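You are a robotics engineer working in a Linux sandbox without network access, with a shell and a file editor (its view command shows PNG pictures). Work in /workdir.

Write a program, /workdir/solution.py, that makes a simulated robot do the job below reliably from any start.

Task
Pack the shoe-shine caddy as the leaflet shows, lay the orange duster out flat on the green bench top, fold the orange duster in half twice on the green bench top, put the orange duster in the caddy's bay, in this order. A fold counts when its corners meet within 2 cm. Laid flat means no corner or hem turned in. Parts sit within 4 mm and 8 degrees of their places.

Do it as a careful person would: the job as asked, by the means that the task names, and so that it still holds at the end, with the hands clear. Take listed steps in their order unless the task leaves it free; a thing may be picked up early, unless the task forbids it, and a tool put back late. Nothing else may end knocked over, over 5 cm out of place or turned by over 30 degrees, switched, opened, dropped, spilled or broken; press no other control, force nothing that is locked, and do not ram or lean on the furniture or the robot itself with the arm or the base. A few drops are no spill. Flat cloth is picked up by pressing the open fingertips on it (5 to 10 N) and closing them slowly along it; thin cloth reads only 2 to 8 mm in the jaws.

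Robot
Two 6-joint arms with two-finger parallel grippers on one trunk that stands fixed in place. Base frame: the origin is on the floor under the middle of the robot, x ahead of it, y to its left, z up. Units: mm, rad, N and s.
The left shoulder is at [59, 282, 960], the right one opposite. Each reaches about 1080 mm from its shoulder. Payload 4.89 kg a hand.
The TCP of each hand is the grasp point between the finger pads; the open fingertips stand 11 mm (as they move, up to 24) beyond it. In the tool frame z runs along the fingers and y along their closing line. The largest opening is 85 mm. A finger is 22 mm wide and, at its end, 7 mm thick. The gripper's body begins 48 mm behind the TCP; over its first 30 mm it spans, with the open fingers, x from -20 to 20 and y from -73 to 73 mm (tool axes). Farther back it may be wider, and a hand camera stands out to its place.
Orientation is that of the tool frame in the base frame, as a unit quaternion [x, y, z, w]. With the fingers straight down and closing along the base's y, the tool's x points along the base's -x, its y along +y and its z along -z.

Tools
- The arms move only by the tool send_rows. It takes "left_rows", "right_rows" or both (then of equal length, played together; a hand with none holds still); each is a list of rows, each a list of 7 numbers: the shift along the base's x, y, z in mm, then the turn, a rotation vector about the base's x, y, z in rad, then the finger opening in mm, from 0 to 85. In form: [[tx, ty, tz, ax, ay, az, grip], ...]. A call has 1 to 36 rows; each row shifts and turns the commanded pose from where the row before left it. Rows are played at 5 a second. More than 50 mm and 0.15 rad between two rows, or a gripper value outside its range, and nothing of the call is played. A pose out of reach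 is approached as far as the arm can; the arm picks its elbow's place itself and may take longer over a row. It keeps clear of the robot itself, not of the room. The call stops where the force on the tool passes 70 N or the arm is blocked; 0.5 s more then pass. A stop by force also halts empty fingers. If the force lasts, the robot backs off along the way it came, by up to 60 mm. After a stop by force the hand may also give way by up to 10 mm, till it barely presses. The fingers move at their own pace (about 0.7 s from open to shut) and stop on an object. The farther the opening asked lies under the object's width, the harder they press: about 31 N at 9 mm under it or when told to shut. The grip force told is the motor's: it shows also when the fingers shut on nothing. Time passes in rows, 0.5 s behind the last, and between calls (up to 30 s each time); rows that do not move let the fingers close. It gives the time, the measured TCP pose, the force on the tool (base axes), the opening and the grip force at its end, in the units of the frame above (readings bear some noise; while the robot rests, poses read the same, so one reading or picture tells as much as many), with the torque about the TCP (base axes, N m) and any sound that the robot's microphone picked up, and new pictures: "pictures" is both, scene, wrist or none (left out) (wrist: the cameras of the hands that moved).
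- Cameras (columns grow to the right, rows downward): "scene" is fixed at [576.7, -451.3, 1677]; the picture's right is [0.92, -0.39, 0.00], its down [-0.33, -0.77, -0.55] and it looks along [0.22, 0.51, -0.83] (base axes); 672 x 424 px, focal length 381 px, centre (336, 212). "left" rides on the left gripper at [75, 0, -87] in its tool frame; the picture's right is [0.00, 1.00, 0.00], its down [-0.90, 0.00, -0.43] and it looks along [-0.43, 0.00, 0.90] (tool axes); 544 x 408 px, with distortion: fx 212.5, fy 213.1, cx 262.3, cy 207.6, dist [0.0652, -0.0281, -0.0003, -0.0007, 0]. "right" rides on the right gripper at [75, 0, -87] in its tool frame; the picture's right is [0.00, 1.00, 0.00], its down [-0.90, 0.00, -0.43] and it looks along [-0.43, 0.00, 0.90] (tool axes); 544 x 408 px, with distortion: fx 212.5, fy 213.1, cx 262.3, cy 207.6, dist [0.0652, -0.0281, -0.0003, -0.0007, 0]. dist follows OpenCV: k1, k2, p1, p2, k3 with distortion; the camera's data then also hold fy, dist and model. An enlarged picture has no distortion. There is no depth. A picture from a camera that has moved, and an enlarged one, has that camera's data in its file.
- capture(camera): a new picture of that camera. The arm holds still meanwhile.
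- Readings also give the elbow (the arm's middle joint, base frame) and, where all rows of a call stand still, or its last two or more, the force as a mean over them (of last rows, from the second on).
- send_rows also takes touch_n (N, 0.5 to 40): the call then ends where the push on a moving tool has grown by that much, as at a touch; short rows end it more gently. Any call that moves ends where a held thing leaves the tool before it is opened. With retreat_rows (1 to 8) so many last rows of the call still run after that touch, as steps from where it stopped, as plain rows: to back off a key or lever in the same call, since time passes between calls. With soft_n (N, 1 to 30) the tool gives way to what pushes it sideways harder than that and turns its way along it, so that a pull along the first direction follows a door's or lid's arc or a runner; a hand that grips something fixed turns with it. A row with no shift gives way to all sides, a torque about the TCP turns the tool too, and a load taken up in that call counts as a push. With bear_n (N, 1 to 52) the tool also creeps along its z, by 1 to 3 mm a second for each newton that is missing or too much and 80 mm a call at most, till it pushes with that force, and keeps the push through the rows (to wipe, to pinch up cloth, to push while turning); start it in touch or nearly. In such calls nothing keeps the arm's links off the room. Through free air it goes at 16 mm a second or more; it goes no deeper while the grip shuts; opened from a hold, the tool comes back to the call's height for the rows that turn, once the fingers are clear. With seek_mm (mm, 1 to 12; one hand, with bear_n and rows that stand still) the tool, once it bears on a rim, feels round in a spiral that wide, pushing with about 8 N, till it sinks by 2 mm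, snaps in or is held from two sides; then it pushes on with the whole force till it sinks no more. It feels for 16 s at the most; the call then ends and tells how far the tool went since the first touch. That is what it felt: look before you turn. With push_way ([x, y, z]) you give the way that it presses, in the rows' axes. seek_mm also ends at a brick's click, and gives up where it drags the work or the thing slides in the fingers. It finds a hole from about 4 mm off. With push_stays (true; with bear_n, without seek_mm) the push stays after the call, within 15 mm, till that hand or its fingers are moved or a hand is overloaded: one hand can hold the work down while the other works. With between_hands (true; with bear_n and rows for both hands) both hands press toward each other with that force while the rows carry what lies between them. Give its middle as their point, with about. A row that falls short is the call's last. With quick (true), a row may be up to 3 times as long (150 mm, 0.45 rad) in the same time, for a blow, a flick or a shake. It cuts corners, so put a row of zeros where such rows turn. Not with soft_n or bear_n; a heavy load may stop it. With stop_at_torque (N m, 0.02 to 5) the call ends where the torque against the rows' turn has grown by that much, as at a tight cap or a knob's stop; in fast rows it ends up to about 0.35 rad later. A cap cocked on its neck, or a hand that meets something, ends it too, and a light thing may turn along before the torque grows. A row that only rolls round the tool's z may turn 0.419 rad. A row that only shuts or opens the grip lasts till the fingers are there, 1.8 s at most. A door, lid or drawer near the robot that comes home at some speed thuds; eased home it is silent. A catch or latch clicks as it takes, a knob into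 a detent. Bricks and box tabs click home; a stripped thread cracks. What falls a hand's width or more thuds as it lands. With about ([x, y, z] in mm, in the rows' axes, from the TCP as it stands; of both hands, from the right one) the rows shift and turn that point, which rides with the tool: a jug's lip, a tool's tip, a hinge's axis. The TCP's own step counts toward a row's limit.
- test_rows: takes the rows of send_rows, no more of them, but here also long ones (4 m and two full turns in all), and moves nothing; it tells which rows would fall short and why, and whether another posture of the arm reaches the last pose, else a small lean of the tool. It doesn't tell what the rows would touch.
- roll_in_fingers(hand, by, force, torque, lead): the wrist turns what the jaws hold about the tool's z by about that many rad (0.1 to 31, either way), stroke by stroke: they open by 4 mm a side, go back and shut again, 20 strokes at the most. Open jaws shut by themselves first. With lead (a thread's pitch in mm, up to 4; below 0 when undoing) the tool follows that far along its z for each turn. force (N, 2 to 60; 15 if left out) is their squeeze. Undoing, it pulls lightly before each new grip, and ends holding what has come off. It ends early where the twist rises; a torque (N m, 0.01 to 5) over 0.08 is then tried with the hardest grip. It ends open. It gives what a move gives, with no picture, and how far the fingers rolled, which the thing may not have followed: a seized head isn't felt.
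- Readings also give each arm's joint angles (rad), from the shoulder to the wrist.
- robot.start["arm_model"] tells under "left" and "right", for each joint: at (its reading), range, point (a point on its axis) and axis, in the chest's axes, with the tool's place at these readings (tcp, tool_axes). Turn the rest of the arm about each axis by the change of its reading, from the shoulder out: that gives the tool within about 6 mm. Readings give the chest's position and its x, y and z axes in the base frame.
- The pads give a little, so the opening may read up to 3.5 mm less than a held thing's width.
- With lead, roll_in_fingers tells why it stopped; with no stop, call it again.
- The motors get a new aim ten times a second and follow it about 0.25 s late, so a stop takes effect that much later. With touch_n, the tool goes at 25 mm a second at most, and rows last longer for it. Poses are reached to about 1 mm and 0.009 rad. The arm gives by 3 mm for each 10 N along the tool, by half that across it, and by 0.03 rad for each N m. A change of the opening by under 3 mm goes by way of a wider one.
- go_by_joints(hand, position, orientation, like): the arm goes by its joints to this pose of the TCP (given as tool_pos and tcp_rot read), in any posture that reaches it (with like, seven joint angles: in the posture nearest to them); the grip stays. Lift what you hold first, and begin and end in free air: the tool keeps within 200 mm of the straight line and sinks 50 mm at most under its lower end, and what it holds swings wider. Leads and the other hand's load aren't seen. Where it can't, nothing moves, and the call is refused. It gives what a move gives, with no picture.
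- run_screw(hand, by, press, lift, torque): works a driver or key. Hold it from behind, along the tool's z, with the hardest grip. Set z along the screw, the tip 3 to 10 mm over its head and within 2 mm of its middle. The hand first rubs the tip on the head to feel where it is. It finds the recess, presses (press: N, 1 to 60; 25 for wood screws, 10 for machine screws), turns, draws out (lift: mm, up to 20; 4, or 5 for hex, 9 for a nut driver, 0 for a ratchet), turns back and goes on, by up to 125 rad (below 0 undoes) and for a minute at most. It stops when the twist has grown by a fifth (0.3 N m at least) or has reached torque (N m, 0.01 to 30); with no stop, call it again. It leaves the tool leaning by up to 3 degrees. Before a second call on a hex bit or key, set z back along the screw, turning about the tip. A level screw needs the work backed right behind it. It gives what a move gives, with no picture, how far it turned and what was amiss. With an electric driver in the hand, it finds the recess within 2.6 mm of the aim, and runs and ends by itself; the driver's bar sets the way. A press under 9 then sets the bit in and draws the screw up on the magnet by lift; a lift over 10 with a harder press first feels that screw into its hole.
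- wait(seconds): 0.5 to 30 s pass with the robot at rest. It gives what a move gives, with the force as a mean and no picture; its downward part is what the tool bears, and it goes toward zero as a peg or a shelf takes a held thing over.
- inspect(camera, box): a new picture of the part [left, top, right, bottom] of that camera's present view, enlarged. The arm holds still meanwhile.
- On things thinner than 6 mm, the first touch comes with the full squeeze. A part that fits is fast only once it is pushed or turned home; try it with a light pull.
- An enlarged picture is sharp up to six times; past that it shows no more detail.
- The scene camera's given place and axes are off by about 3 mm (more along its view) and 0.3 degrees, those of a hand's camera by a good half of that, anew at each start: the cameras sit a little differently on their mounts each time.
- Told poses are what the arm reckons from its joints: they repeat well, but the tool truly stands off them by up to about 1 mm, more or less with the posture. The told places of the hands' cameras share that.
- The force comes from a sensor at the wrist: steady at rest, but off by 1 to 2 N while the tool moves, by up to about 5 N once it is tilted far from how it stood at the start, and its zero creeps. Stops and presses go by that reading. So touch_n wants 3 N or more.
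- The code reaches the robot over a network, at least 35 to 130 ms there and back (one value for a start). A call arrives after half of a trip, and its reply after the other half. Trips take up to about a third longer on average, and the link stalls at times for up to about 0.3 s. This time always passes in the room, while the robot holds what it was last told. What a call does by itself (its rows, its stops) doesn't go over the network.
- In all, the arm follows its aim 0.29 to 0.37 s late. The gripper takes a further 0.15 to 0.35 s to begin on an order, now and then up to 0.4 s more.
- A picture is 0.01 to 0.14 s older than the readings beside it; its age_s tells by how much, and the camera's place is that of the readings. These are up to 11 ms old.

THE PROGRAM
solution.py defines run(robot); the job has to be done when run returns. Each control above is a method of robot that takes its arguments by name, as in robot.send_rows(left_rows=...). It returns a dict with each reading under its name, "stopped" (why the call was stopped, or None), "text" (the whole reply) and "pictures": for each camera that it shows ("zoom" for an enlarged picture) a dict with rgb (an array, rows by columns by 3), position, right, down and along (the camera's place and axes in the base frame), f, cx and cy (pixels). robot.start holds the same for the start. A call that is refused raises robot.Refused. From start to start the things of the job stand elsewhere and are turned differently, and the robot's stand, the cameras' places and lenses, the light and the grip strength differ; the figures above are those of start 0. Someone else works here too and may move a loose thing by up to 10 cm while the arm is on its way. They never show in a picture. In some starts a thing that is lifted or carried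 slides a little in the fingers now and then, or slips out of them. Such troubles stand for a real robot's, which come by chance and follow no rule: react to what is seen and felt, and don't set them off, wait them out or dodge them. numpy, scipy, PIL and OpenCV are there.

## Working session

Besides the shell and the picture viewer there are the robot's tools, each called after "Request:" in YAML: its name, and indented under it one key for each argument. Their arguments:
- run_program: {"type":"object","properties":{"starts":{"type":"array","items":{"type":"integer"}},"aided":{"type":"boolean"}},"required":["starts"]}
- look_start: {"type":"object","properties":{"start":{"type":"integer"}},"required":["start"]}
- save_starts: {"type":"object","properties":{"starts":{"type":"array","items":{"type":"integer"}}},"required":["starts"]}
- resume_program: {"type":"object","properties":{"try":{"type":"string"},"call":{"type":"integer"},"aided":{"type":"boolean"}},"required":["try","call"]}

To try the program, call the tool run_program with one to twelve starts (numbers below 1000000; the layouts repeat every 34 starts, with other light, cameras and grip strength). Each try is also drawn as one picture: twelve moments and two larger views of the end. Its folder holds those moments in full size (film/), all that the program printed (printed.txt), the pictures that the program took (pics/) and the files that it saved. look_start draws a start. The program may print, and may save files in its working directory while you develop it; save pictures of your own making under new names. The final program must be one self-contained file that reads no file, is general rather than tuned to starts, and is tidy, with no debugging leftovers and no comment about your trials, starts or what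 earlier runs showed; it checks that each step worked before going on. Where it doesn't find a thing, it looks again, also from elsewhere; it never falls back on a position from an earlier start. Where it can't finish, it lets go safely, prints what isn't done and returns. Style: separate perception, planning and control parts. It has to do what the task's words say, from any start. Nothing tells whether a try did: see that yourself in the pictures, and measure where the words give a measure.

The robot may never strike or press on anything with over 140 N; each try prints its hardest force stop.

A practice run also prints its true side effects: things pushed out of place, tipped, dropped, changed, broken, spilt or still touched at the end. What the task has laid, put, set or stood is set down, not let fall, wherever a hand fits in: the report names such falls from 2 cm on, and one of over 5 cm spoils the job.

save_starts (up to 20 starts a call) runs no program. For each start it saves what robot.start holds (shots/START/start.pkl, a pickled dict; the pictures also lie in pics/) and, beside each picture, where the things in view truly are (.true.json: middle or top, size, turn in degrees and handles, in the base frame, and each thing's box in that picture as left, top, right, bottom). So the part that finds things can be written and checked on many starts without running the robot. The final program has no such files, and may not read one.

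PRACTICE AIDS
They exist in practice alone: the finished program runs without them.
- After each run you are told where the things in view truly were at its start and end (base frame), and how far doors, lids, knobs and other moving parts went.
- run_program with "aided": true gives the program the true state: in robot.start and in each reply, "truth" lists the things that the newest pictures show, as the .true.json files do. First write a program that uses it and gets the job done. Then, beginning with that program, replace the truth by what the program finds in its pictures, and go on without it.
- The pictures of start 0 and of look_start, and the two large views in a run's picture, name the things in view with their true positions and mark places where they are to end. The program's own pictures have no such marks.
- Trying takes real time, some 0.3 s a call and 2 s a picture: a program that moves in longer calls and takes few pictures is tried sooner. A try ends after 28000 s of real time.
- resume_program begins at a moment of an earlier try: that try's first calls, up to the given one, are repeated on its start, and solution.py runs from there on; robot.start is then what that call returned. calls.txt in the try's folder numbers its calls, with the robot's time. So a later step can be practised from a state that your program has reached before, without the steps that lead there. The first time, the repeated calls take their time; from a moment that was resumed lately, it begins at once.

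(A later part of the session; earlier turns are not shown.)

```bash
cd /workdir; cat src/f_cloth_plan.py src/j_cloth.py
```

```text
# ======================================================================================
# Planning: the duster
# ======================================================================================

SIDES = {"left": 1.0, "right": -1.0}
CLOTH_Z = BENCH_Z + 2
ALONG_HEM = 13.0  # from a corner to the middle of the fingers that take it


def fingers_at(arm, point, yaw, width=0.0, lean=(0.0, 0.0), level=False):
    """The pose with the fingertips at a point, leant outward no more than the reach asks for; or None.
    With level, it leans only so that both fingertips stay equally high."""
    outward = unit((point - arm.base)[:2])
    way = heading(yaw) * np.sign(heading(yaw) @ outward) if level else outward
    for extra in np.arange(0, 0.62 if level else 1.1, 0.05):
        pose = Pose(np.zeros(3), yaw, lean + extra * way)
        low_corner = FINGER_HALF * abs(pose.rot[2, 0]) * UP
        pose = pose.moved(point + low_corner - fingertip(width) * pose.rot[:, 2])
        if arm.reaches(pose) and arm.solve(pose)[0][2] > 0.42:
            return pose
    return None


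def tip_of(pose, width=0.0):
    return pose.pos + fingertip(width) * pose.rot[:, 2]


def paths_are_clear(arms, scene, paths, width, margin=4.0):
    """Whether hands that go through their poses in step keep clear of each other and of the things."""
    if any(pose is None for path in paths.values() for pose in path):
        return False
    fixed = [(frame, piece) for frame, piece in scene.things() + scene.room() + [TRUNK] if piece is not BENCH_TOP]
    for poses in zip(*paths.values()):
        poses = dict(zip(paths, poses))
        for hand, pose in poses.items():
            second = arms[other(hand)]
            pieces = arm_pieces(second, poses.get(other(hand)) or parked_pose(second, scene))
            if clearance(arms[hand], pose, width, fixed + pieces) < margin:
                return False
    return True


def leaning_cost(paths):
    return sum(max(pose.lean @ pose.lean for pose in path) for path in paths.values())


@dataclass(frozen=True, eq=False)
class Pinch:
    """A hold on the duster: the jaws close along `inward`, from a hem or fold at `edge` into the cloth."""
    edge: np.ndarray
    inward: np.ndarray
    opening: float = 36.0
    outside: float = 0.0  # how far beyond the edge the outer pad comes down
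    force: float = 7.0

    @property
    def taken(self):
        """The length of cloth that ends up between the pads."""
        return self.opening - self.outside

    def poses(self, arm, z=CLOTH_Z):
        """The poses that set the open fingertips on it, the camera on one side or the other."""
        point = at(self.edge + (self.opening / 2 - self.outside) * self.inward, z)
        yaws = (wound(arm, Pose(point, angle_of(self.inward) + turn)).yaw for turn in (np.pi / 2, -np.pi / 2))
        poses = (fingers_at(arm, point, yaw, self.opening, level=True) for yaw in yaws)
        return [pose for pose in poses if pose and hover(arm, pose)]


@dataclass
class Handling:
    """One hand or two pinch the duster, take it along their paths and let it go, sweeping on."""
    pinches: dict
    grips: dict
    paths: dict
    cost: float


def best_handling(arms, scene, pinches, paths_for):
    """The easiest way to take these pinches along paths_for(grips), or None."""
    handlings = []
    for poses in itertools.product(*(pinch.poses(arms[hand]) for hand, pinch in pinches.items())):
        grips = dict(zip(pinches, poses))
        paths = paths_for(grips)
        whole = {hand: [hover(arms[hand], grips[hand]), grips[hand], *paths[hand]] for hand in grips}
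        if paths_are_clear(arms, scene, whole, max(pinch.opening for pinch in pinches.values())):
            cost = sum(6 * grips[hand].lean @ grips[hand].lean + max(strain(arms[hand], pose) for pose in path) / 8
                       for hand, path in whole.items())
            handlings.append(Handling(pinches, grips, paths, cost + leaning_cost(paths)))
    return min(handlings, key=lambda handling: handling.cost, default=None)


@dataclass(frozen=True, eq=False)
class Site:
    """A free square of the bench, on which the duster is drawn out from the far side to the near one."""
    middle: np.ndarray
    yaw: float

    # Where the fingertips pass: ahead of the middle, and over the bench.
    HANG = (135, 290)
    DRAW = ((135, 232), (55, 137), (-35, 52), (-100, 14))

    def point(self, ahead, left, height):
        return at(self.middle + turn2(self.yaw) @ (ahead, left), BENCH_Z + height)

    def paths(self, arms, yaws, span, stations):
        """Each hand's poses through some stations, the two a span apart."""
        return {hand: [fingers_at(arms[hand], self.point(ahead, SIDES[hand] * span / 2, height), yaw)
                       for ahead, height in stations] for hand, yaw in yaws.items()}


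def find_sites(arms, scene, near):
    """Sites that both hands can work on, the best first; those beside `near` are liked better."""
    half = DUSTER_SIDE / 2
    rim = Prism(half, half, 0, 0).rim(0)[:, :2]
    rim = np.linspace(rim, np.roll(rim, 1, 0), 7).reshape(-1, 2)
    roomy = []
    for middle in Grid(scene.bench + half, scene.bench + BENCH_SIZE - half, 25.0).points(0)[..., :2].reshape(-1, 2):
        for yaw in (-0.5, -0.25, 0.0, 0.25, 0.5) if abs(middle[1]) < 520 and 400 < middle[0] < 900 else ():
            points = middle + rim @ turn2(yaw).T
            if scene.on_bench(points, 30).all():
                points = np.c_[points, np.full(len(points), BENCH_Z + 10)]
                room = min(piece.distance(into(frame, points)).min() for frame, piece in scene.things())
                if room > 35:
                    roomy.append((Site(middle, yaw), room))

    def cost(site, room):
        far = max(np.linalg.norm((site.point(half, SIDES[hand] * half, 0) - arms[hand].base)[:2]) for hand in HANDS)
        close = min(np.linalg.norm((site.point(-half, SIDES[hand] * half, 0) - arms[hand].base)[:2]) for hand in HANDS)
        across = np.prod(into(scene.caddy, [at(site.middle, 0), at(near, 0)])[:, 1]) < 0
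        return (max(far - 840, 0) ** 2 + max(400 - close, 0) ** 2) / 100 ** 2 + (max(90 - room, 0) / 50) ** 2 + 1.5 * across + site.yaw ** 2

    for site, _ in sorted(roomy, key=lambda one: cost(*one)):
        yaws = {hand: site.yaw - SIDES[hand] * np.pi / 2 for hand in HANDS}
        if paths_are_clear(arms, scene, site.paths(arms, yaws, DUSTER_SIDE, (site.HANG, *site.DRAW)), 40, 15):
            yield site


def corner_pinch(corner, toward, **how):
    """The pinch at a corner that has the hem leading toward a point along the pads, and that hem's way."""
    hems = [turn2(turn) @ corner.inward for turn in (np.pi / 4, -np.pi / 4)]
    inward, along = sorted(hems, key=lambda hem: hem @ (toward - corner.tip))
    if corner.before @ corner.after > 0.5 or corner.score < 0.15:
        along = left_of(corner.inward) * np.sign(left_of(corner.inward) @ (toward - corner.tip))
        return Pinch(corner.tip, corner.inward, opening=44.0), along
    return Pinch(corner.tip + ALONG_HEM * along, inward, **how), along


def plan_spread(arms, scene, site, left, right):
    """Lift the duster by two corners till it hangs over the site's far side."""
    (pinch_left, hem_left), (pinch_right, hem_right) = corner_pinch(left, right.tip), corner_pinch(right, left.tip)
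    hems = {"left": -hem_left, "right": hem_right}

    def paths_for(grips):
        tips = {hand: tip_of(pose)[:2] for hand, pose in grips.items()}
        middle, line = (tips["left"] + tips["right"]) / 2, tips["left"] - tips["right"]
        turn = wrap(site.yaw + np.pi / 2 - angle_of(line))
        goal = site.point(site.HANG[0], 0, site.HANG[1])
        paths = {hand: [] for hand in HANDS}
        for share, height in ((0, 60), (0.1, 200), (0.3, 290), (0.55, 300), (0.8, 300), (1, site.HANG[1])):
            for hand in HANDS:
                point = middle + share * (goal[:2] - middle) + SIDES[hand] * turn2(share * turn) @ line / 2
                yaw = grips[hand].yaw + share * (turn + wrap(angle_of(line) - angle_of(hems[hand])))
                paths[hand].append(fingers_at(arms[hand], at(point, BENCH_Z + height), yaw))
        return paths

    return best_handling(arms, scene, {"left": pinch_left, "right": pinch_right}, paths_for)


def pair_promise(duster, a, b):
    """How likely two tips are to be the ends of one hem, and to leave the duster flat when spread."""
    distance = np.linalg.norm(a.tip - b.tip)
    if distance < 95:
        return 0.0
    ends = [np.linalg.norm(duster.outline - corner.tip, axis=1).argmin() for corner in (a, b)]
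    around = abs(wrap(ends[0] - ends[1], len(duster.outline)))
    one_hem = abs(around - DUSTER_SIDE) < 25 and distance > 0.85 * around
    return ((0.06 + a.score) * (0.06 + b.score) * min(distance / 180, 1.0)
            * (3.0 if one_hem else 0.05 if distance > DUSTER_SIDE + 15 else 1.0))


def plan_spreads(arms, scene, site, duster):
    """Two-handed spreads that can be done, the most promising first."""
    pairs = [(pair_promise(duster, a, b) * (1 + 0.4 * unit(a.tip - b.tip) @ left_of(heading(site.yaw))
                                            - 0.001 * ((a.tip + b.tip) / 2 - duster.middle) @ heading(site.yaw)), a, b)
             for a, b in itertools.permutations(duster.corners[:8], 2)
             if unit(a.tip - b.tip) @ left_of(heading(site.yaw)) > -0.3]
    for promise, left, right in sorted(pairs, key=lambda pair: -pair[0])[:24]:
        if promise > 0 and (handling := plan_spread(arms, scene, site, left, right)):
            yield handling


def plan_move(arms, scene, site, pinch):
    """Take the duster up with one hand and draw it out over the site, passing over the bay if need be."""
    def paths_for(grips):
        (hand, grip), = grips.items()
        points = [at(pinch.edge, BENCH_Z + 80), at(pinch.edge, BENCH_Z + 330)]
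        if np.prod(into(scene.caddy, [at(site.middle, 0), points[0]])[:, 1]) < 0:
            side = np.sign(into(scene.caddy, points[0])[1])
            points += [out_of(scene.caddy, (-120, y, 400)) for y in (190 * side, 0, -190 * side)]
        points += [site.point(ahead, 0, height) for ahead, height in ((135, 340), *site.DRAW)]
        return {hand: [fingers_at(arms[hand], point, grip.yaw) for point in points]}

    handlings = (best_handling(arms, scene, {hand: pinch}, paths_for) for hand in HANDS)
    return min(filter(None, handlings), key=lambda handling: handling.cost, default=None)


@dataclass(frozen=True)
class FoldStyle:
    opening: float
    outside: float
    force: float
    short: float  # what the bend takes of the flap's length
    low: float  # the fingertips' height as they let go
    pitch: float
    sweep: float


FOLDS = [FoldStyle(36, 0, 7, 5, 16, 0.0, 35), FoldStyle(46, 6, 9, 8, 20, 0.0, 40)]


def fold_path(arm, grip, pinch, goal, style):
    """The arc that lays a pinched edge on the goal."""
    length, way = np.linalg.norm(goal - pinch.edge), unit(goal - pinch.edge)
    radius = length / 2 - pinch.taken
    yaw = grip.yaw + wrap(angle_of(way) - angle_of(pinch.inward))
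    path = []
    for share in np.linspace(0, 1, 9)[1:]:
        ahead = length / 2 - radius * np.cos(np.pi * share) - style.short * share
        height = style.low * share + 0.8 * radius * np.sin(np.pi * share)
        path.append(fingers_at(arm, at(pinch.edge + ahead * way, CLOTH_Z + height), yaw, lean=-style.pitch * share * way))
    return path


def plan_fold(arms, scene, duster, folds_done):
    """The first fold takes two corners across with both hands, the second the middle of an end with one."""
    style, handlings = FOLDS[folds_done], []
    for start in range(4):
        a, b, c, d = np.roll(duster.tips, -start, 0)
        if folds_done == 0:
            along = ALONG_HEM * unit(b - a)
            ends = [(a + along, d + along), (b - along, c - along)]
            choices = [dict(zip(HANDS, ends)), dict(zip(HANDS, ends[::-1]))]
        else:
            short_end = np.linalg.norm(b - a) < np.linalg.norm(c - b)
            choices = [{hand: ((a + b) / 2, (c + d) / 2)} for hand in HANDS if short_end]
        for moves in choices:
            pinches = {hand: Pinch(edge, unit(goal - edge), style.opening, style.outside, style.force)
                       for hand, (edge, goal) in moves.items()}
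            handlings.append(best_handling(arms, scene, pinches, lambda grips: {
                hand: fold_path(arms[hand], grip, pinches[hand], moves[hand][1], style) for hand, grip in grips.items()}))
    return min(filter(None, handlings), key=lambda handling: handling.cost, default=None)


STOW = dict(opening=50.0, outside=8.0, force=10.0)


def plan_stow(arms, scene, duster, spine_way):
    """Take the folded duster by the side of its last fold, which lies toward spine_way, into the bay."""
    sides = np.stack([duster.tips, np.roll(duster.tips, -1, 0)], 1)
    spine = max(sides, key=lambda side: side.mean(0) @ spine_way)
    pinch = Pinch(spine.mean(0), left_of(unit(spine[1] - spine[0])), **STOW)
    free = DUSTER_SIDE / 2 + 5 - pinch.taken
    handlings = []
    for hand, sense in itertools.product(HANDS, (1, -1)):
        def paths_for(grips):
            turn = wrap(yaw_of(scene.caddy) - sense * np.pi / 2 - angle_of(pinch.inward))
            draw = ((-85, 170), (-85, CADDY_FLOOR + free), (-45, CADDY_FLOOR + 0.65 * free),
                    (-5, CADDY_FLOOR + 0.33 * free), (free - 75, CADDY_FLOOR + 14))
            points = [out_of(scene.caddy, (BAY.middle[0], sense * y, z)) for y, z in draw]
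            start = tip_of(grips[hand])
            lift = [(at(start[:2] + ahead * pinch.inward, BENCH_Z + z), 0) for ahead, z in ((35, 50), (70, 110), (70, 170))]
            over = [((lift[-1][0] + points[0]) / 2, 0.5)]
            return {hand: [fingers_at(arms[hand], point, grips[hand].yaw + share * turn)
                           for point, share in lift + over + [(point, 1) for point in points]]}

        handlings.append(best_handling(arms, scene, {hand: pinch}, paths_for))
    return min(filter(None, handlings), key=lambda handling: handling.cost, default=None)


# ======================================================================================
# The job: the duster
# ======================================================================================

class Folder:
    """Lays the duster flat, folds it twice and puts it in the bay."""

    SPREADS = 12

    def __init__(self, place):
        self.place, self.hands, self.scene, self.arms = place, place.hands, place.scene, place.arms
        self.last_seen = out_of(self.scene.caddy, (-30, 290, 0))[:2]
        self.site = None

    def look(self, near=None, z=CLOTH_Z):
        """Find the duster, first where it should be."""
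        spots = [self.last_seen if near is None else near]
        spots += [out_of(self.scene.caddy, (x, y, 0))[:2] for x, y in
                  ((-30, 290), (-30, -290), (-60, 0), (-30, 560), (220, 400), (-30, -480), (220, -380))]
        for spot in spots:
            for distance in (400, 480):
                hand = self.place.nearer_hand(spot)
                sights = self.place.look(hand, spot, distance) or self.place.look(other(hand), spot, distance)
                duster = find_duster(sights[0], self.scene, z) if sights else None
                if duster is None:
                    break
                self.last_seen = spot = duster.middle
                if duster.whole or distance > 400:
                    note("seen", None, duster)
                    return duster
        raise Trouble("the duster is not to be seen")

    def take(self, handling):
        """Press the open fingertips on the cloth and close them, the inner one staying where it is."""
        hands, grips, pinches = self.hands, handling.grips, handling.pinches
        opening = max(pinch.opening for pinch in pinches.values())
        self.place.bring({hand: hover(self.arms[hand], grip) for hand, grip in grips.items()}, opening)
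        hands.move({hand: [grip.moved(25 * UP)] for hand, grip in grips.items()},
                   opening={hand: pinch.opening for hand, pinch in pinches.items()})
        hands.move({hand: [grip.moved(5 * UP)] for hand, grip in grips.items()}, step=8, touch_n=10)
        press = dict(bear_n=max(pinch.force for pinch in pinches.values()), push_way=[0, 0, -1])
        for _ in range(3):
            hands.work_jaws({hand: [pinch.opening] * 4 for hand, pinch in pinches.items()}, **press)
            if min(hands.force(hand)[2] for hand in grips) > 0.6 * press["bear_n"]:
                break
        note("pressed", None, handling)
        hands.send({hand: np.array([[*pinch.inward * (pinch.opening - 8) / 6, 0, 0, 0, 0, width]
                                    for width in np.linspace(pinch.opening, 8, 4)[1:]])
                    for hand, pinch in pinches.items()}, **press)
        for _ in range(2):
            hands.work_jaws({hand: [0, 0] for hand in grips})
            if min(hands.squeeze(hand) for hand in grips) > 12:
                break
        note("pinched", None, handling)
        self.check_hold(grips)

    def check_hold(self, hands):
        if min(self.hands.width(hand) for hand in hands) < 0.8:
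            raise Trouble("the duster is not in the jaws")

    def carry(self, paths, step=35):
        self.place.follow(paths, step=step, rest=2)
        self.check_hold(paths)

    def release(self, ways, sweep, opening=28.0):
        """Open the jaws and sweep on, so that the hindmost finger unrolls what was pinched."""
        self.hands.work_jaws({hand: [opening] * 2 for hand in ways})
        paths = {}
        for hand, way in ways.items():
            pose = self.hands.pose(hand)
            tip = tip_of(pose, opening)
            paths[hand] = [fingers_at(self.arms[hand], tip + at(ahead * way, rise), pose.yaw, opening, pose.lean) or pose
                           for ahead, rise in ((sweep, 0), (sweep + 8, 25), (sweep, 90))]
        self.hands.move(paths, step=18)

    def let_go(self):
        """Set down whatever the jaws still hold, and lift the hands clear."""
        holding = [hand for hand in HANDS if self.hands.opening[hand] == 0]
        if any(self.hands.width(hand) > 0.8 for hand in holding):
            hand = max(holding, key=self.hands.width)
            self.hands.work_jaws({other(hand): [40, 40]})
            if self.hands.pose(hand).pos[2] > BENCH_Z + 60:
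                self.place.rise(other(hand), 60)
                self.place.park(other(hand))
                path = self.site.paths(self.arms, {hand: self.hands.pose(hand).yaw}, 0, self.site.DRAW[1:])
                self.hands.move({hand: list(filter(None, path[hand]))}, step=35)
        self.hands.work_jaws({hand: [40, 40] for hand in HANDS})
        for hand in HANDS:
            if self.hands.pose(hand).pos[2] < BENCH_Z + 100:
                self.place.rise(hand, 80)

    def stretch(self, yaws):
        """Draw the hands apart till the cloth between them is taut; gives their span then."""
        hands, site = self.hands, self.site
        across = at(left_of(heading(site.yaw)), 0)

        def span():
            return (tip_of(hands.pose("left")) - tip_of(hands.pose("right"))) @ across

        def pull():
            return (hands.force("right") - hands.force("left")) @ across / 2

        slack = pull()
        for _ in range(6):
            paths = site.paths(self.arms, yaws, min(span() + 90, 375), [site.HANG])
            if span() > 370 or not paths_are_clear(self.arms, self.scene, paths, 0):
                break
            hands.move(paths, step=2.5, touch_n=3)
            hands.work_jaws({hand: [0, 0, 0] for hand in HANDS})
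            note("stretch", None, span(), pull(), slack)
            self.check_hold(HANDS)
            if pull() - slack > 1.5:
                return span() - (pull() - slack - 1.0) / 0.6
        return span()

    def spread(self, handling):
        site = self.site
        self.take(handling)
        self.carry(handling.paths)
        yaws = {hand: path[-1].yaw for hand, path in handling.paths.items()}
        span = self.stretch(yaws)
        for narrower in np.arange(0, span, 20):
            paths = site.paths(self.arms, yaws, span - narrower, (site.HANG, *site.DRAW))
            if paths_are_clear(self.arms, self.scene, paths, 30):
                self.carry(paths)
                self.release({hand: -heading(site.yaw) for hand in HANDS}, SPREAD_SWEEP)
                return
        raise Trouble("no room to draw the duster out")

    def move_over(self, duster, chance):
        """Take the duster up by some spot of its edge, and draw it out over the site."""
        outline = duster.outline
        for i in chance.integers(len(outline), size=30):
            pinch = Pinch(outline[i], left_of(unit(outline[(i + 12) % len(outline)] - outline[i - 12])), 50.0)
            if handling := plan_move(self.arms, self.scene, self.site, pinch):
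                self.take(handling)
                self.carry(handling.paths)
                self.release({hand: -heading(self.site.yaw) for hand in handling.grips}, 0)
                return
        raise Trouble("the duster can't be taken up")

    def flatten(self):
        chance, best, stale = np.random.default_rng(0), 0.0, 0
        duster = self.look()
        self.site = self.site or next(find_sites(self.arms, self.scene, duster.middle), None)
        if self.site is None:
            raise Trouble("no room to lay the duster out")
        note("site", None, self.site)
        for _ in range(self.SPREADS):
            if duster.flat:
                return duster
            best, stale = (duster.share, 0) if duster.share > min(best + 0.03, 0.85) else (best, stale + 1)
            try:
                spreads = list(itertools.islice(plan_spreads(self.arms, self.scene, self.site, duster), stale + 1))
                if spreads and stale < 3:
                    self.spread(spreads[-1])
                else:
                    best = 0.0
                    self.move_over(duster, chance)
            except Trouble as trouble:
                print(f"duster: {trouble}; looking again")
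                self.let_go()
            duster = self.look(self.site.middle)
        raise Trouble("the duster does not lie flat")

    def fold(self, duster, folds_done):
        """Fold the duster in half; gives it as it then lies, and the way that the flap went."""
        handling = plan_fold(self.arms, self.scene, duster, folds_done)
        if handling is None:
            raise Trouble("no way to fold the duster where it lies")
        ways = {hand: pinch.inward for hand, pinch in handling.pinches.items()}
        self.take(handling)
        self.carry(handling.paths, step=25)
        note("laid", None, handling)
        self.release(ways, FOLDS[folds_done].sweep)
        way = next(iter(ways.values()))
        return self.look(duster.middle + way * DUSTER_SIDE / 4), way

    def stow(self, duster, way):
        handling = plan_stow(self.arms, self.scene, duster, -way)
        if handling is None:
            raise Trouble("no way to take the duster to the bay")
        self.take(handling)
        self.carry(handling.paths, step=25)
        note("laid", None, handling)
        self.release({hand: unit((path[-1].pos - path[-3].pos)[:2]) for hand, path in handling.paths.items()}, STOW_SWEEP)
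        return self.look(out_of(self.scene.caddy, at(BAY.middle, 0))[:2], BENCH_Z + CADDY_FLOOR + 6)


SPREAD_SWEEP, STOW_SWEEP = 20.0, 10.0
```

```bash
cd /workdir; cat src/a_head.py src/b_geom.py src/b_shapes.py src/c1_see.py
```

```text
"""Pack the shoe-shine caddy, spread the duster, fold it twice and put it in the bay.

Layout of this file: known shapes, geometry, perception, planning, control, the job.
Lengths are in mm, angles in rad, all in the robot's base frame unless said otherwise.
"""
import itertools
from dataclasses import dataclass, field, replace
from functools import cached_property, lru_cache

import cv2
import numpy as np
from scipy import ndimage, optimize
from scipy.spatial.transform import Rotation

HANDS = ("left", "right")
UP = np.array([0.0, 0.0, 1.0])
BENCH_Z = 740.0


# ======================================================================================
# Geometry
# ======================================================================================

FINGERS_DOWN = np.diag([-1.0, 1.0, -1.0, 1.0])


def other(hand):
    return HANDS[1 - HANDS.index(hand)]


def unit(v):
    v = np.asarray(v, float)
    return v / max(np.linalg.norm(v), 1e-9)


def heading(angle):
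    return np.array([np.cos(angle), np.sin(angle)])


def angle_of(v):
    return float(np.arctan2(v[1], v[0]))


def left_of(v):
    return np.array([-v[1], v[0]])


def wrap(angle, period=2 * np.pi):
    return (angle + period / 2) % period - period / 2


def at(xy, z):
    return np.array([xy[0], xy[1], z], float)


def turn2(angle):
    c, s = np.cos(angle), np.sin(angle)
    return np.array([[c, -s], [s, c]])


def frame_at(pos=(0, 0, 0), yaw=0.0, turn=(0, 0, 0)):
    """A frame as a 4 x 4 matrix: turned by yaw, then by the rotation vector turn."""
    frame = np.eye(4)
    frame[:2, :2] = turn2(yaw)
    frame[:3, :3] = cv2.Rodrigues(np.array(turn, float))[0] @ frame[:3, :3]
    frame[:3, 3] = pos
    return frame


def out_of(frame, points):
    return np.asarray(points, float) @ frame[:3, :3].T + frame[:3, 3]


def into(frame, points):
    return (np.asarray(points, float) - frame[:3, 3]) @ frame[:3, :3]


def yaw_of(frame):
    return angle_of(frame[:2, 0])


def nudged(frame, x, y, yaw=0.0):
    """The frame shifted along the bench and turned about the vertical through its origin."""
    turned = frame_at(frame[:3, 3] + [x, y, 0], yaw)
    turned[:3, :3] = turned[:3, :3] @ frame[:3, :3]
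    return turned


@dataclass(frozen=True)
class Prism:
    """An upright prism over a rounded rectangle, in the frame of the thing it belongs to."""
    half_length: float
    half_width: float
    low: float
    high: float
    rounding: float = 0.0
    middle: tuple = (0.0, 0.0)

    @staticmethod
    def disc(radius, low, high, middle=(0.0, 0.0)):
        return Prism(radius, radius, low, high, radius, middle)

    @staticmethod
    def box(xs, ys, zs):
        return Prism(np.ptp(xs) / 2, np.ptp(ys) / 2, *zs, 0.0, (np.mean(xs), np.mean(ys)))

    @cached_property
    def core(self):
        return np.array([self.half_length, self.half_width]) - self.rounding

    def rim(self, z):
        count = 32 if self.rounding else 4
        ways = heading((np.arange(count) + 0.5) * 2 * np.pi / count).T
        return np.c_[self.middle + ways * self.rounding + np.sign(ways) * self.core, np.full(count, z)]

    @property
    def corners(self):
        return np.vstack([self.rim(self.low), self.rim(self.high)])

    def side_distance(self, points):
        x, y = (np.abs(points[..., i] - self.middle[i]) - self.core[i] for i in (0, 1))
        return np.hypot(np.maximum(x, 0), np.maximum(y, 0)) + np.minimum(np.maximum(x, y), 0) - self.rounding

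    def distance(self, points):
        side = self.side_distance(points)
        upright = np.maximum(self.low - points[..., 2], points[..., 2] - self.high)
        return (np.hypot(np.maximum(side, 0), np.maximum(upright, 0))
                + np.minimum(np.maximum(side, upright), 0))


@dataclass(frozen=True, eq=False)
class Pose:
    """A pose of the TCP: turned by yaw about the vertical, then leant.

    At yaw 0 the jaws close along y and the camera is on the robot's side. lean is the
    level way in which the fingers point, its length the angle from straight down.
    """
    pos: np.ndarray
    yaw: float = 0.0
    lean: np.ndarray = field(default_factory=lambda: np.zeros(2))

    @cached_property
    def frame(self):
        return frame_at(self.pos, self.yaw, (self.lean[1], -self.lean[0], 0.0)) @ FINGERS_DOWN

    @property
    def rot(self):
        return self.frame[:3, :3]

    @staticmethod
    def from_rot(pos, rot, yaw_near=0.0):
        lean = unit(rot[:2, 2]) * np.arccos(np.clip(-rot[2, 2], -1, 1))
        upright = Rotation.from_rotvec([-lean[1], lean[0], 0.0]).as_matrix() @ rot
        yaw = yaw_near + wrap(angle_of(-upright[:2, 0]) - yaw_near)
        return Pose(np.array(pos, float), yaw, lean)

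    def moved(self, shift):
        return replace(self, pos=self.pos + shift)

    def at_height(self, z):
        return replace(self, pos=at(self.pos, z))

    def toward(self, other, share):
        return Pose(self.pos + share * (other.pos - self.pos),
                    self.yaw + share * (other.yaw - self.yaw),
                    self.lean + share * (other.lean - self.lean))

    def turn_to(self, other):
        """An upper bound of the angle turned on the way to the other pose."""
        return float(np.hypot(other.yaw - self.yaw, np.linalg.norm(other.lean - self.lean)))


class View:
    """A picture with the camera that took it."""

    def __init__(self, picture, mount=np.eye(4)):
        """mount is the camera's true frame within the frame that the picture tells."""
        self.rgb = np.ascontiguousarray(picture["rgb"])
        told = frame_at(picture["position"])
        told[:3, :3] = np.array([picture[k] for k in ("right", "down", "along")]).T
        self.frame = told @ mount
        self.origin, self.axes = self.frame[:3, 3], self.frame[:3, :3].T
        self.hidden = np.zeros(self.rgb.shape[:2], np.uint8)
        self.focal = np.array([picture["f"], picture.get("fy", picture["f"])], float)
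        self.centre = np.array([picture["cx"], picture["cy"]], float) - 0.5
        self.dist = np.array(picture.get("dist", np.zeros(5)), float)
        self.size = np.array(self.rgb.shape[1::-1])

    def project(self, points):
        """Pixels of base-frame points; those out of the lens's field land far outside."""
        local = (np.asarray(points, float) - self.origin) @ self.axes.T
        depth = np.maximum(local[..., 2], 1e-3)
        x, y = local[..., 0] / depth, local[..., 1] / depth
        r2 = np.minimum(x * x + y * y, 2.6)
        k1, k2, p1, p2, k3 = self.dist
        radial = 1 + r2 * (k1 + r2 * (k2 + r2 * k3))
        x, y = np.clip(x, -5, 5), np.clip(y, -5, 5)
        bent = np.stack([x * radial + 2 * p1 * x * y + p2 * (r2 + 2 * x * x),
                         y * radial + 2 * p2 * x * y + p1 * (r2 + 2 * y * y)], -1)
        return bent * self.focal + self.centre

    def on_plane(self, pixels, z):
        """Base-frame points where the pixels' rays meet the level plane at height z."""
        pixels = np.asarray(pixels, float)
        flat = (pixels.reshape(-1, 1, 2) - self.centre) / self.focal
        flat = cv2.undistortPoints(flat, np.eye(3), self.dist).reshape(-1, 2)
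        rays = np.c_[flat, np.ones(len(flat))] @ self.axes
        length = (z - self.origin[2]) / np.minimum(rays[:, 2], -1e-3)
        return (self.origin + rays * length[:, None]).reshape(pixels.shape[:-1] + (3,))

    def sees(self, points, margin=0):
        pixels = self.project(points)
        return np.all((pixels >= margin) & (pixels <= self.size - 1 - margin), -1)

    def cover(self, mask, points):
        """Mark in a mask what the convex body with these corners covers."""
        hull = cv2.convexHull(np.round(self.project(points)).astype(np.int32))
        cv2.fillConvexPoly(mask, hull, 1)
        cv2.polylines(mask, [hull], True, 1, 5)

    def shows(self, points, hidden=None):
        columns, rows = np.moveaxis(np.clip(self.project(points), 0, self.size - 1).astype(int), -1, 0)
        return self.sees(points, 2) & ((self.hidden if hidden is None else hidden)[rows, columns] == 0)

    def sample(self, image, points):
        """The image's values at the pixels of base-frame points, arranged in two axes."""
        pixels = self.project(points).astype(np.float32)
        return cv2.remap(image, pixels[..., 0], pixels[..., 1], cv2.INTER_LINEAR)


class Grid:
    """A level raster over the base frame: rows run along x, columns along y."""

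    def __init__(self, low, high, step):
        self.low, self.step = np.array(low, float), step
        self.shape = tuple(np.ceil((np.array(high) - self.low) / step).astype(int))

    def points(self, z):
        xy = self.place(np.stack(np.indices(self.shape), -1))
        return np.dstack([xy, np.full(self.shape, float(z))])

    def place(self, cells):
        return self.low + np.asarray(cells, float) * self.step

    def cell(self, xy):
        return (np.asarray(xy, float)[..., :2] - self.low) / self.step

    def read(self, image, xy, outside=0.0):
        cells = np.moveaxis(self.cell(xy), -1, 0)
        return ndimage.map_coordinates(image.astype(np.float32), cells, order=1, cval=outside)



# ======================================================================================
# Known shapes and colours
# ======================================================================================

# Brightness, red over green and blue over green: logarithms, counted from the bench's.
COLOURS = {
    "green": (0.0, 0.0, 0.0), "wood": (0.42, 0.32, -0.08), "cream": (0.65, 0.23, 0.15),
    "black": (-1.15, 0.27, 0.17), "brown": (-0.45, 0.82, -0.38), "red": (-0.55, 1.35, 0.14),
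    "blue": (-0.45, -0.12, 0.70), "orange": (-0.05, 0.98, -0.72),
}
# Upright sides are lit by the green bench.
DAUBER_SIDES = {"black": (-1.8, 0.03, 0.0), "brown": (-1.07, 0.7, -0.45), "cream": (0.25, 0.24, 0.0)}


@dataclass(frozen=True)
class Kind:
    """A kind of part. Its frame is in the middle of its foot; the last piece is its top."""
    name: str
    colours: tuple
    size: tuple
    pieces: tuple
    grips: tuple  # heights over the foot that the fingertips may reach down to
    holes: tuple  # in the caddy's frame

    @property
    def cap(self):
        return self.pieces[-1]

    @property
    def round(self):
        return self.cap.half_length == self.cap.half_width

    @property
    def foot(self):
        length, width = np.array(self.size) / 2
        return Prism(length, width, 0.0, self.cap.high, width * self.round)

    @property
    def bulk(self):
        """Prisms that enclose the part, each from the foot up."""
        if self is not DAUBER:
            return [replace(self.foot, high=self.cap.high + 1)]
        return [replace(self.foot, high=self.cap.low + 1), Prism.disc(self.cap.rounding + 0.6, 0, self.cap.high + 1)]

    def width_at(self, grip):
        return 2 * max(piece.half_width for piece in self.bulk if piece.high > grip)


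BRUSH = Kind("buffing brush", ("black", "brown"), (95, 30),
             (Prism(47.3, 15, 0, 17, 1.5), Prism(46.5, 14, 20, 35, 3.5)), (14, 19), ((157, 55), (157, -55)))
POT = Kind("cream pot", ("blue", "red"), (36, 36),
           (Prism.disc(16.5, 0.5, 10), Prism.disc(17.3, 10, 28), Prism.disc(17.7, 35, 46.5)), (22, 33),
           ((102, 86), (102, -86)))
DAUBER = Kind("dauber", ("black", "brown", "cream"), (24, 24),
              (Prism.disc(12, 0, 15), Prism.disc(12, 34, 39), Prism.disc(10.2, 40, 55.3)), (30, 42),
              ((102, 40), (102, 0), (102, -40)))
TIN = Kind("wax tin", ("black", "brown", "cream"), (52, 52),
           (Prism.disc(25.5, 0, 15), Prism.disc(26, 16, 25.5)), (13,), ((35, 72), (35, 0), (35, -72)))
LEAFLET_ORDER = (BRUSH, POT, DAUBER, TIN)

# The caddy's frame is in the middle of its foot, x running from the bay to the holes.
CADDY_FLOOR, CADDY_TOP = 12.0, 22.0
HOLE_PLAY = 1.0
HOLE_BLOCK = Prism.box((-1, 185), (-120, 120), (0, CADDY_TOP))
BAY_BLOCK = Prism.box((-185, -1), (-120, 120), (0, 36))
BAY = Prism.box((-178, -8), (-113, 113), (0, CADDY_FLOOR))
BAY_WALLS = tuple(Prism.box(xs, ys, (0, 36)) for xs, ys in (
    ((-185, -178), (-120, 120)), ((-8, -1), (-120, 120)),
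    ((-185, -1), (-120, -113)), ((-185, -1), (113, 120))))

# The room's frame is at the front right corner of the bench top.
FAR = 3000.0
BENCH_SIZE = np.array([710.0, 1390.0])
BENCH_TOP = Prism.box((-FAR, FAR), (-FAR, FAR), (-FAR, 0))
WALLS = (Prism.box((-FAR, FAR), (-FAR, -130), (0, FAR)), Prism.box((BENCH_SIZE[0], FAR), (-FAR, FAR), (0, FAR)))
WALL_SHELF = Prism.box((-FAR, -265), (-FAR, 12), (640, FAR))
LEAFLET_WIDTH, LEAFLET_SLOPE = 420.0, 0.48

DUSTER_SIDE = 270.0

FINGER_HALF = 11.0


def fingertip(width):
    """How far the fingertips stand beyond the TCP."""
    return float(np.interp(width, (0, 28, 40, 56, 70, 85), (24, 23.5, 22.3, 20, 16.5, 11)))


def finger_pieces(width):
    """The fingers and the palm, in the tool frame."""
    tip, pad = fingertip(width), width / 2
    one_side = ((11, (pad, pad + 7), (tip - 37, tip)), (11, (pad, pad + 14), (tip - 38, tip - 7)),
                (14, (pad + 2, pad + 31), (tip - 57, tip - 38)), (19.5, (8, pad + 12), (-90, tip - 46)),
                (9, (pad + 12, max(pad + 29, 62)), (-92, tip - 57)))
    return [Prism.box((-half, half), side * np.array(ys), zs)
            for half, ys, zs in one_side for side in (-1, 1)] + [Prism.box((-18, 18), (-38, 38), (-100, -44))]


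WRIST_PIECES = (Prism.disc(38, -230, -92), Prism.box((58, 98), (-15, 15), (-124, -78)),
                Prism.box((-58, -33), (-19, 19), (-129, -78)))
# The whole hand more roughly, with z running from the fingers to the wrist.
HAND_BULK = (Prism.box((-14, 14), (-42, 42), (-24, 15)), Prism.box((-20, 20), (-64, 64), (15, 92)),
             Prism.disc(42, 78, 230), Prism.box((-98, 58), (-19, 19), (78, 129)))
TRUNK = (np.eye(4), Prism.box((-200, 130), (-480, 480), (0, 960)))
CAMERA_IN_TOOL = np.array([75.0, 0.0, -87.0])


# ======================================================================================
# Perception: colours and outlines
# ======================================================================================

class Sight(View):
    """A view in which each pixel is weighed against the known colours."""

    @cached_property
    def tones(self):
        """Each pixel in the measures of COLOURS."""
        rgb = cv2.GaussianBlur(self.rgb.astype(np.float32), (0, 0), 0.7)
        red, green, blue = np.moveaxis(rgb, -1, 0)
        bench = (green > 1.1 * red) & (green > 1.06 * blue) & (green > 35)
        base = np.median(rgb[bench], 0) if bench.mean() > 0.01 else np.array([100.0, 125.0, 97.0])
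        logs = np.log(rgb + 8) - np.log(base + 8)
        return np.dstack([logs.mean(2), logs[..., 0] - logs[..., 1], logs[..., 2] - logs[..., 1]]
                         ).astype(np.float32)

    @cached_property
    def likeness(self):
        """For each known colour, how surely each pixel is of it, from 0 to 1."""
        odds = {name: np.exp(-0.5 * colour_misfit(self.tones, name)) for name in COLOURS}
        total = sum(odds.values()) + 1e-3
        return {name: (odd / total).astype(np.float32) for name, odd in odds.items()}


def colour_misfit(tones, name):
    """How ill tones fit a colour that shade may darken and gloss may take part of the way to cream."""
    matt = np.float32(COLOURS[name])
    slack = 0.07 + 0.11 * np.hypot(*matt[1:])
    misfits = []
    for gloss in (0.0,) if name in ("wood", "cream", "orange") else (0.0, 0.25, 0.5):
        light, red, blue = np.moveaxis(tones - matt - gloss * (np.float32(COLOURS["cream"]) - matt), -1, 0)
        misfits.append((light / np.where(light < 0, 0.45, 0.3)) ** 2
                       + (red ** 2 + blue ** 2) / slack ** 2 + 2 * gloss)
    return np.minimum.reduce(misfits)


def colour_map(sights, points, colour):
    """How surely the points are of a colour in every sight that shows them; NaN where none does."""
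    maps = [np.where(sight.shows(points), sight.sample(sight.likeness[colour], points), np.nan)
            for sight in sights]
    return np.fmin.reduce(maps)


def top_map(sights, points, colour):
    """How surely the points lie on something of a colour. Gloss only adds light, so the colour is
    judged in the sight that shows each point darkest."""
    lights = np.array([np.where(sight.shows(points), sight.sample(sight.tones[..., 0], points), np.inf)
                       for sight in sights])
    colours = np.array([colour_map([sight], points, colour) for sight in sights])
    bare = np.fmax.reduce([colour_map([sight], points, "green") for sight in sights])
    return (1 - bare) * np.take_along_axis(colours, lights.argmin(0)[None], 0)[0]


def search_shape(shown, grid, shape, yaws, allowed=True):
    """Where a flat shape best fills a colour map and its surroundings don't: score, place, yaw."""
    reach = int((np.hypot(shape.half_length, shape.half_width) + 6 * grid.step) / grid.step)
    offsets = (np.stack(np.indices((2 * reach + 1,) * 2), -1) - reach) * grid.step
    seen, shown = np.isfinite(shown).astype(np.float32), np.nan_to_num(shown).astype(np.float32)

    def mean_over(kernel):
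        kernel = (kernel / kernel.sum()).astype(np.float32)
        total, share = (cv2.filter2D(image, -1, kernel, borderType=cv2.BORDER_CONSTANT)
                        for image in (shown, seen))
        return total / np.maximum(share, 0.7)

    best = (-1.0, None, 0.0)
    for yaw in yaws:
        beyond = shape.side_distance(offsets @ turn2(yaw)) / grid.step
        score = np.where(allowed, mean_over(beyond < -0.5) - mean_over((beyond > 1) & (beyond < 5)), -1.0)
        cell = np.unravel_index(score.argmax(), score.shape)
        if score[cell] > best[0]:
            best = (float(score[cell]), grid.place(cell), yaw)
    return best


def line_points(view, frame, corners, hidden):
    """Points along the convex outline of some corners, and its outward normals in the picture."""
    pixels = view.project(out_of(frame, corners))
    hull = cv2.convexHull(pixels.astype(np.float32), returnPoints=False)[:, 0]
    ends = np.roll(hull, -1)
    sides = pixels[ends] - pixels[hull]
    lengths = np.linalg.norm(sides, axis=1)
    run = np.r_[0, np.cumsum(lengths)]
    marks = np.arange(0.5, run[-1], max(4.0, run[-1] / 160))
    side = np.searchsorted(run, marks) - 1
    share = ((marks - run[side]) / lengths[side])[:, None]
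    points = corners[hull[side]] * (1 - share) + corners[ends[side]] * share
    normals = sides[side, ::-1] * [1, -1] / lengths[side, None]
    shown = view.shows(out_of(frame, points), hidden)
    return points[shown], normals[shown]


def outline_points(view, frame, pieces, rims=()):
    """What the view should show of a thing's outlines: those of its pieces and of some flat rims."""
    lines = [line_points(view, frame, rim, view.hidden) for rim in rims]
    hidden = view.hidden.copy()
    eye = into(frame, view.origin)
    for piece in sorted(pieces, key=lambda piece: piece.distance(eye)):
        lines.append(line_points(view, frame, piece.corners, hidden))
        view.cover(hidden, out_of(frame, piece.corners))
    return [np.vstack(column) for column in zip(*lines)]


def nearest_edges(view, places, normals, reach):
    """The pixels where the colour changes most, up to reach mm along each normal, and mm a pixel."""
    scale = np.maximum((places - view.origin) @ view.axes[2], 1.0) / view.focal[0]
    steps = np.linspace(-1, 1, 41)
    probes = steps * (reach / scale + 1.0)[:, None]
    pixels = (view.project(places)[:, None] + probes[..., None] * normals[:, None]).astype(np.float32)
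    roots = cv2.GaussianBlur(np.sqrt(view.rgb.astype(np.float32) + 8), (0, 0), 0.9)
    change = np.gradient(cv2.remap(roots, pixels[..., 0], pixels[..., 1], cv2.INTER_CUBIC), axis=1)
    change = ndimage.gaussian_filter1d(change, 1.5, axis=1)
    strength = np.abs(change.mean(2)) + 3 * change.std(2)
    best = (strength * (1 - 0.5 * steps ** 2)).argmax(1)
    return pixels[np.arange(len(best)), best], scale


def fit_outlines(views, frame_for, spread, pieces, rims=(), reaches=(4.0, 2.5, 1.5, 1.5)):
    """Fit a thing's outlines to the views. frame_for(values, view) is its frame for some values,
    which are expected within spread of zero. Gives the values and the share of outline found."""
    values, spread = np.zeros(len(spread)), np.array(spread, float)
    for reach in reaches:
        found = []
        for view in views:
            frame = frame_for(values, view)
            points, normals = outline_points(view, frame, pieces, rims)
            if len(points):
                found.append((view, points, normals, *nearest_edges(view, out_of(frame, points), normals, reach)))
        if sum(len(one[1]) for one in found) < 15:
            return values, 0.0

        def gaps(values):
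            return np.concatenate([np.sum((view.project(out_of(frame_for(values, view), points)) - pixels)
                                          * normals, 1) * scale for view, points, normals, pixels, scale in found])

        def misfits(values):
            gap = gaps(values) / (0.3 * reach)
            return np.r_[0.5 * np.sign(gap) * np.sqrt(np.log1p(gap ** 2)), values / spread]

        values = optimize.least_squares(misfits, values, x_scale=spread, max_nfev=20).x
    return values, float(np.mean(np.abs(gaps(values)) < np.maximum(np.concatenate([one[4] for one in found]), 0.8)))
```

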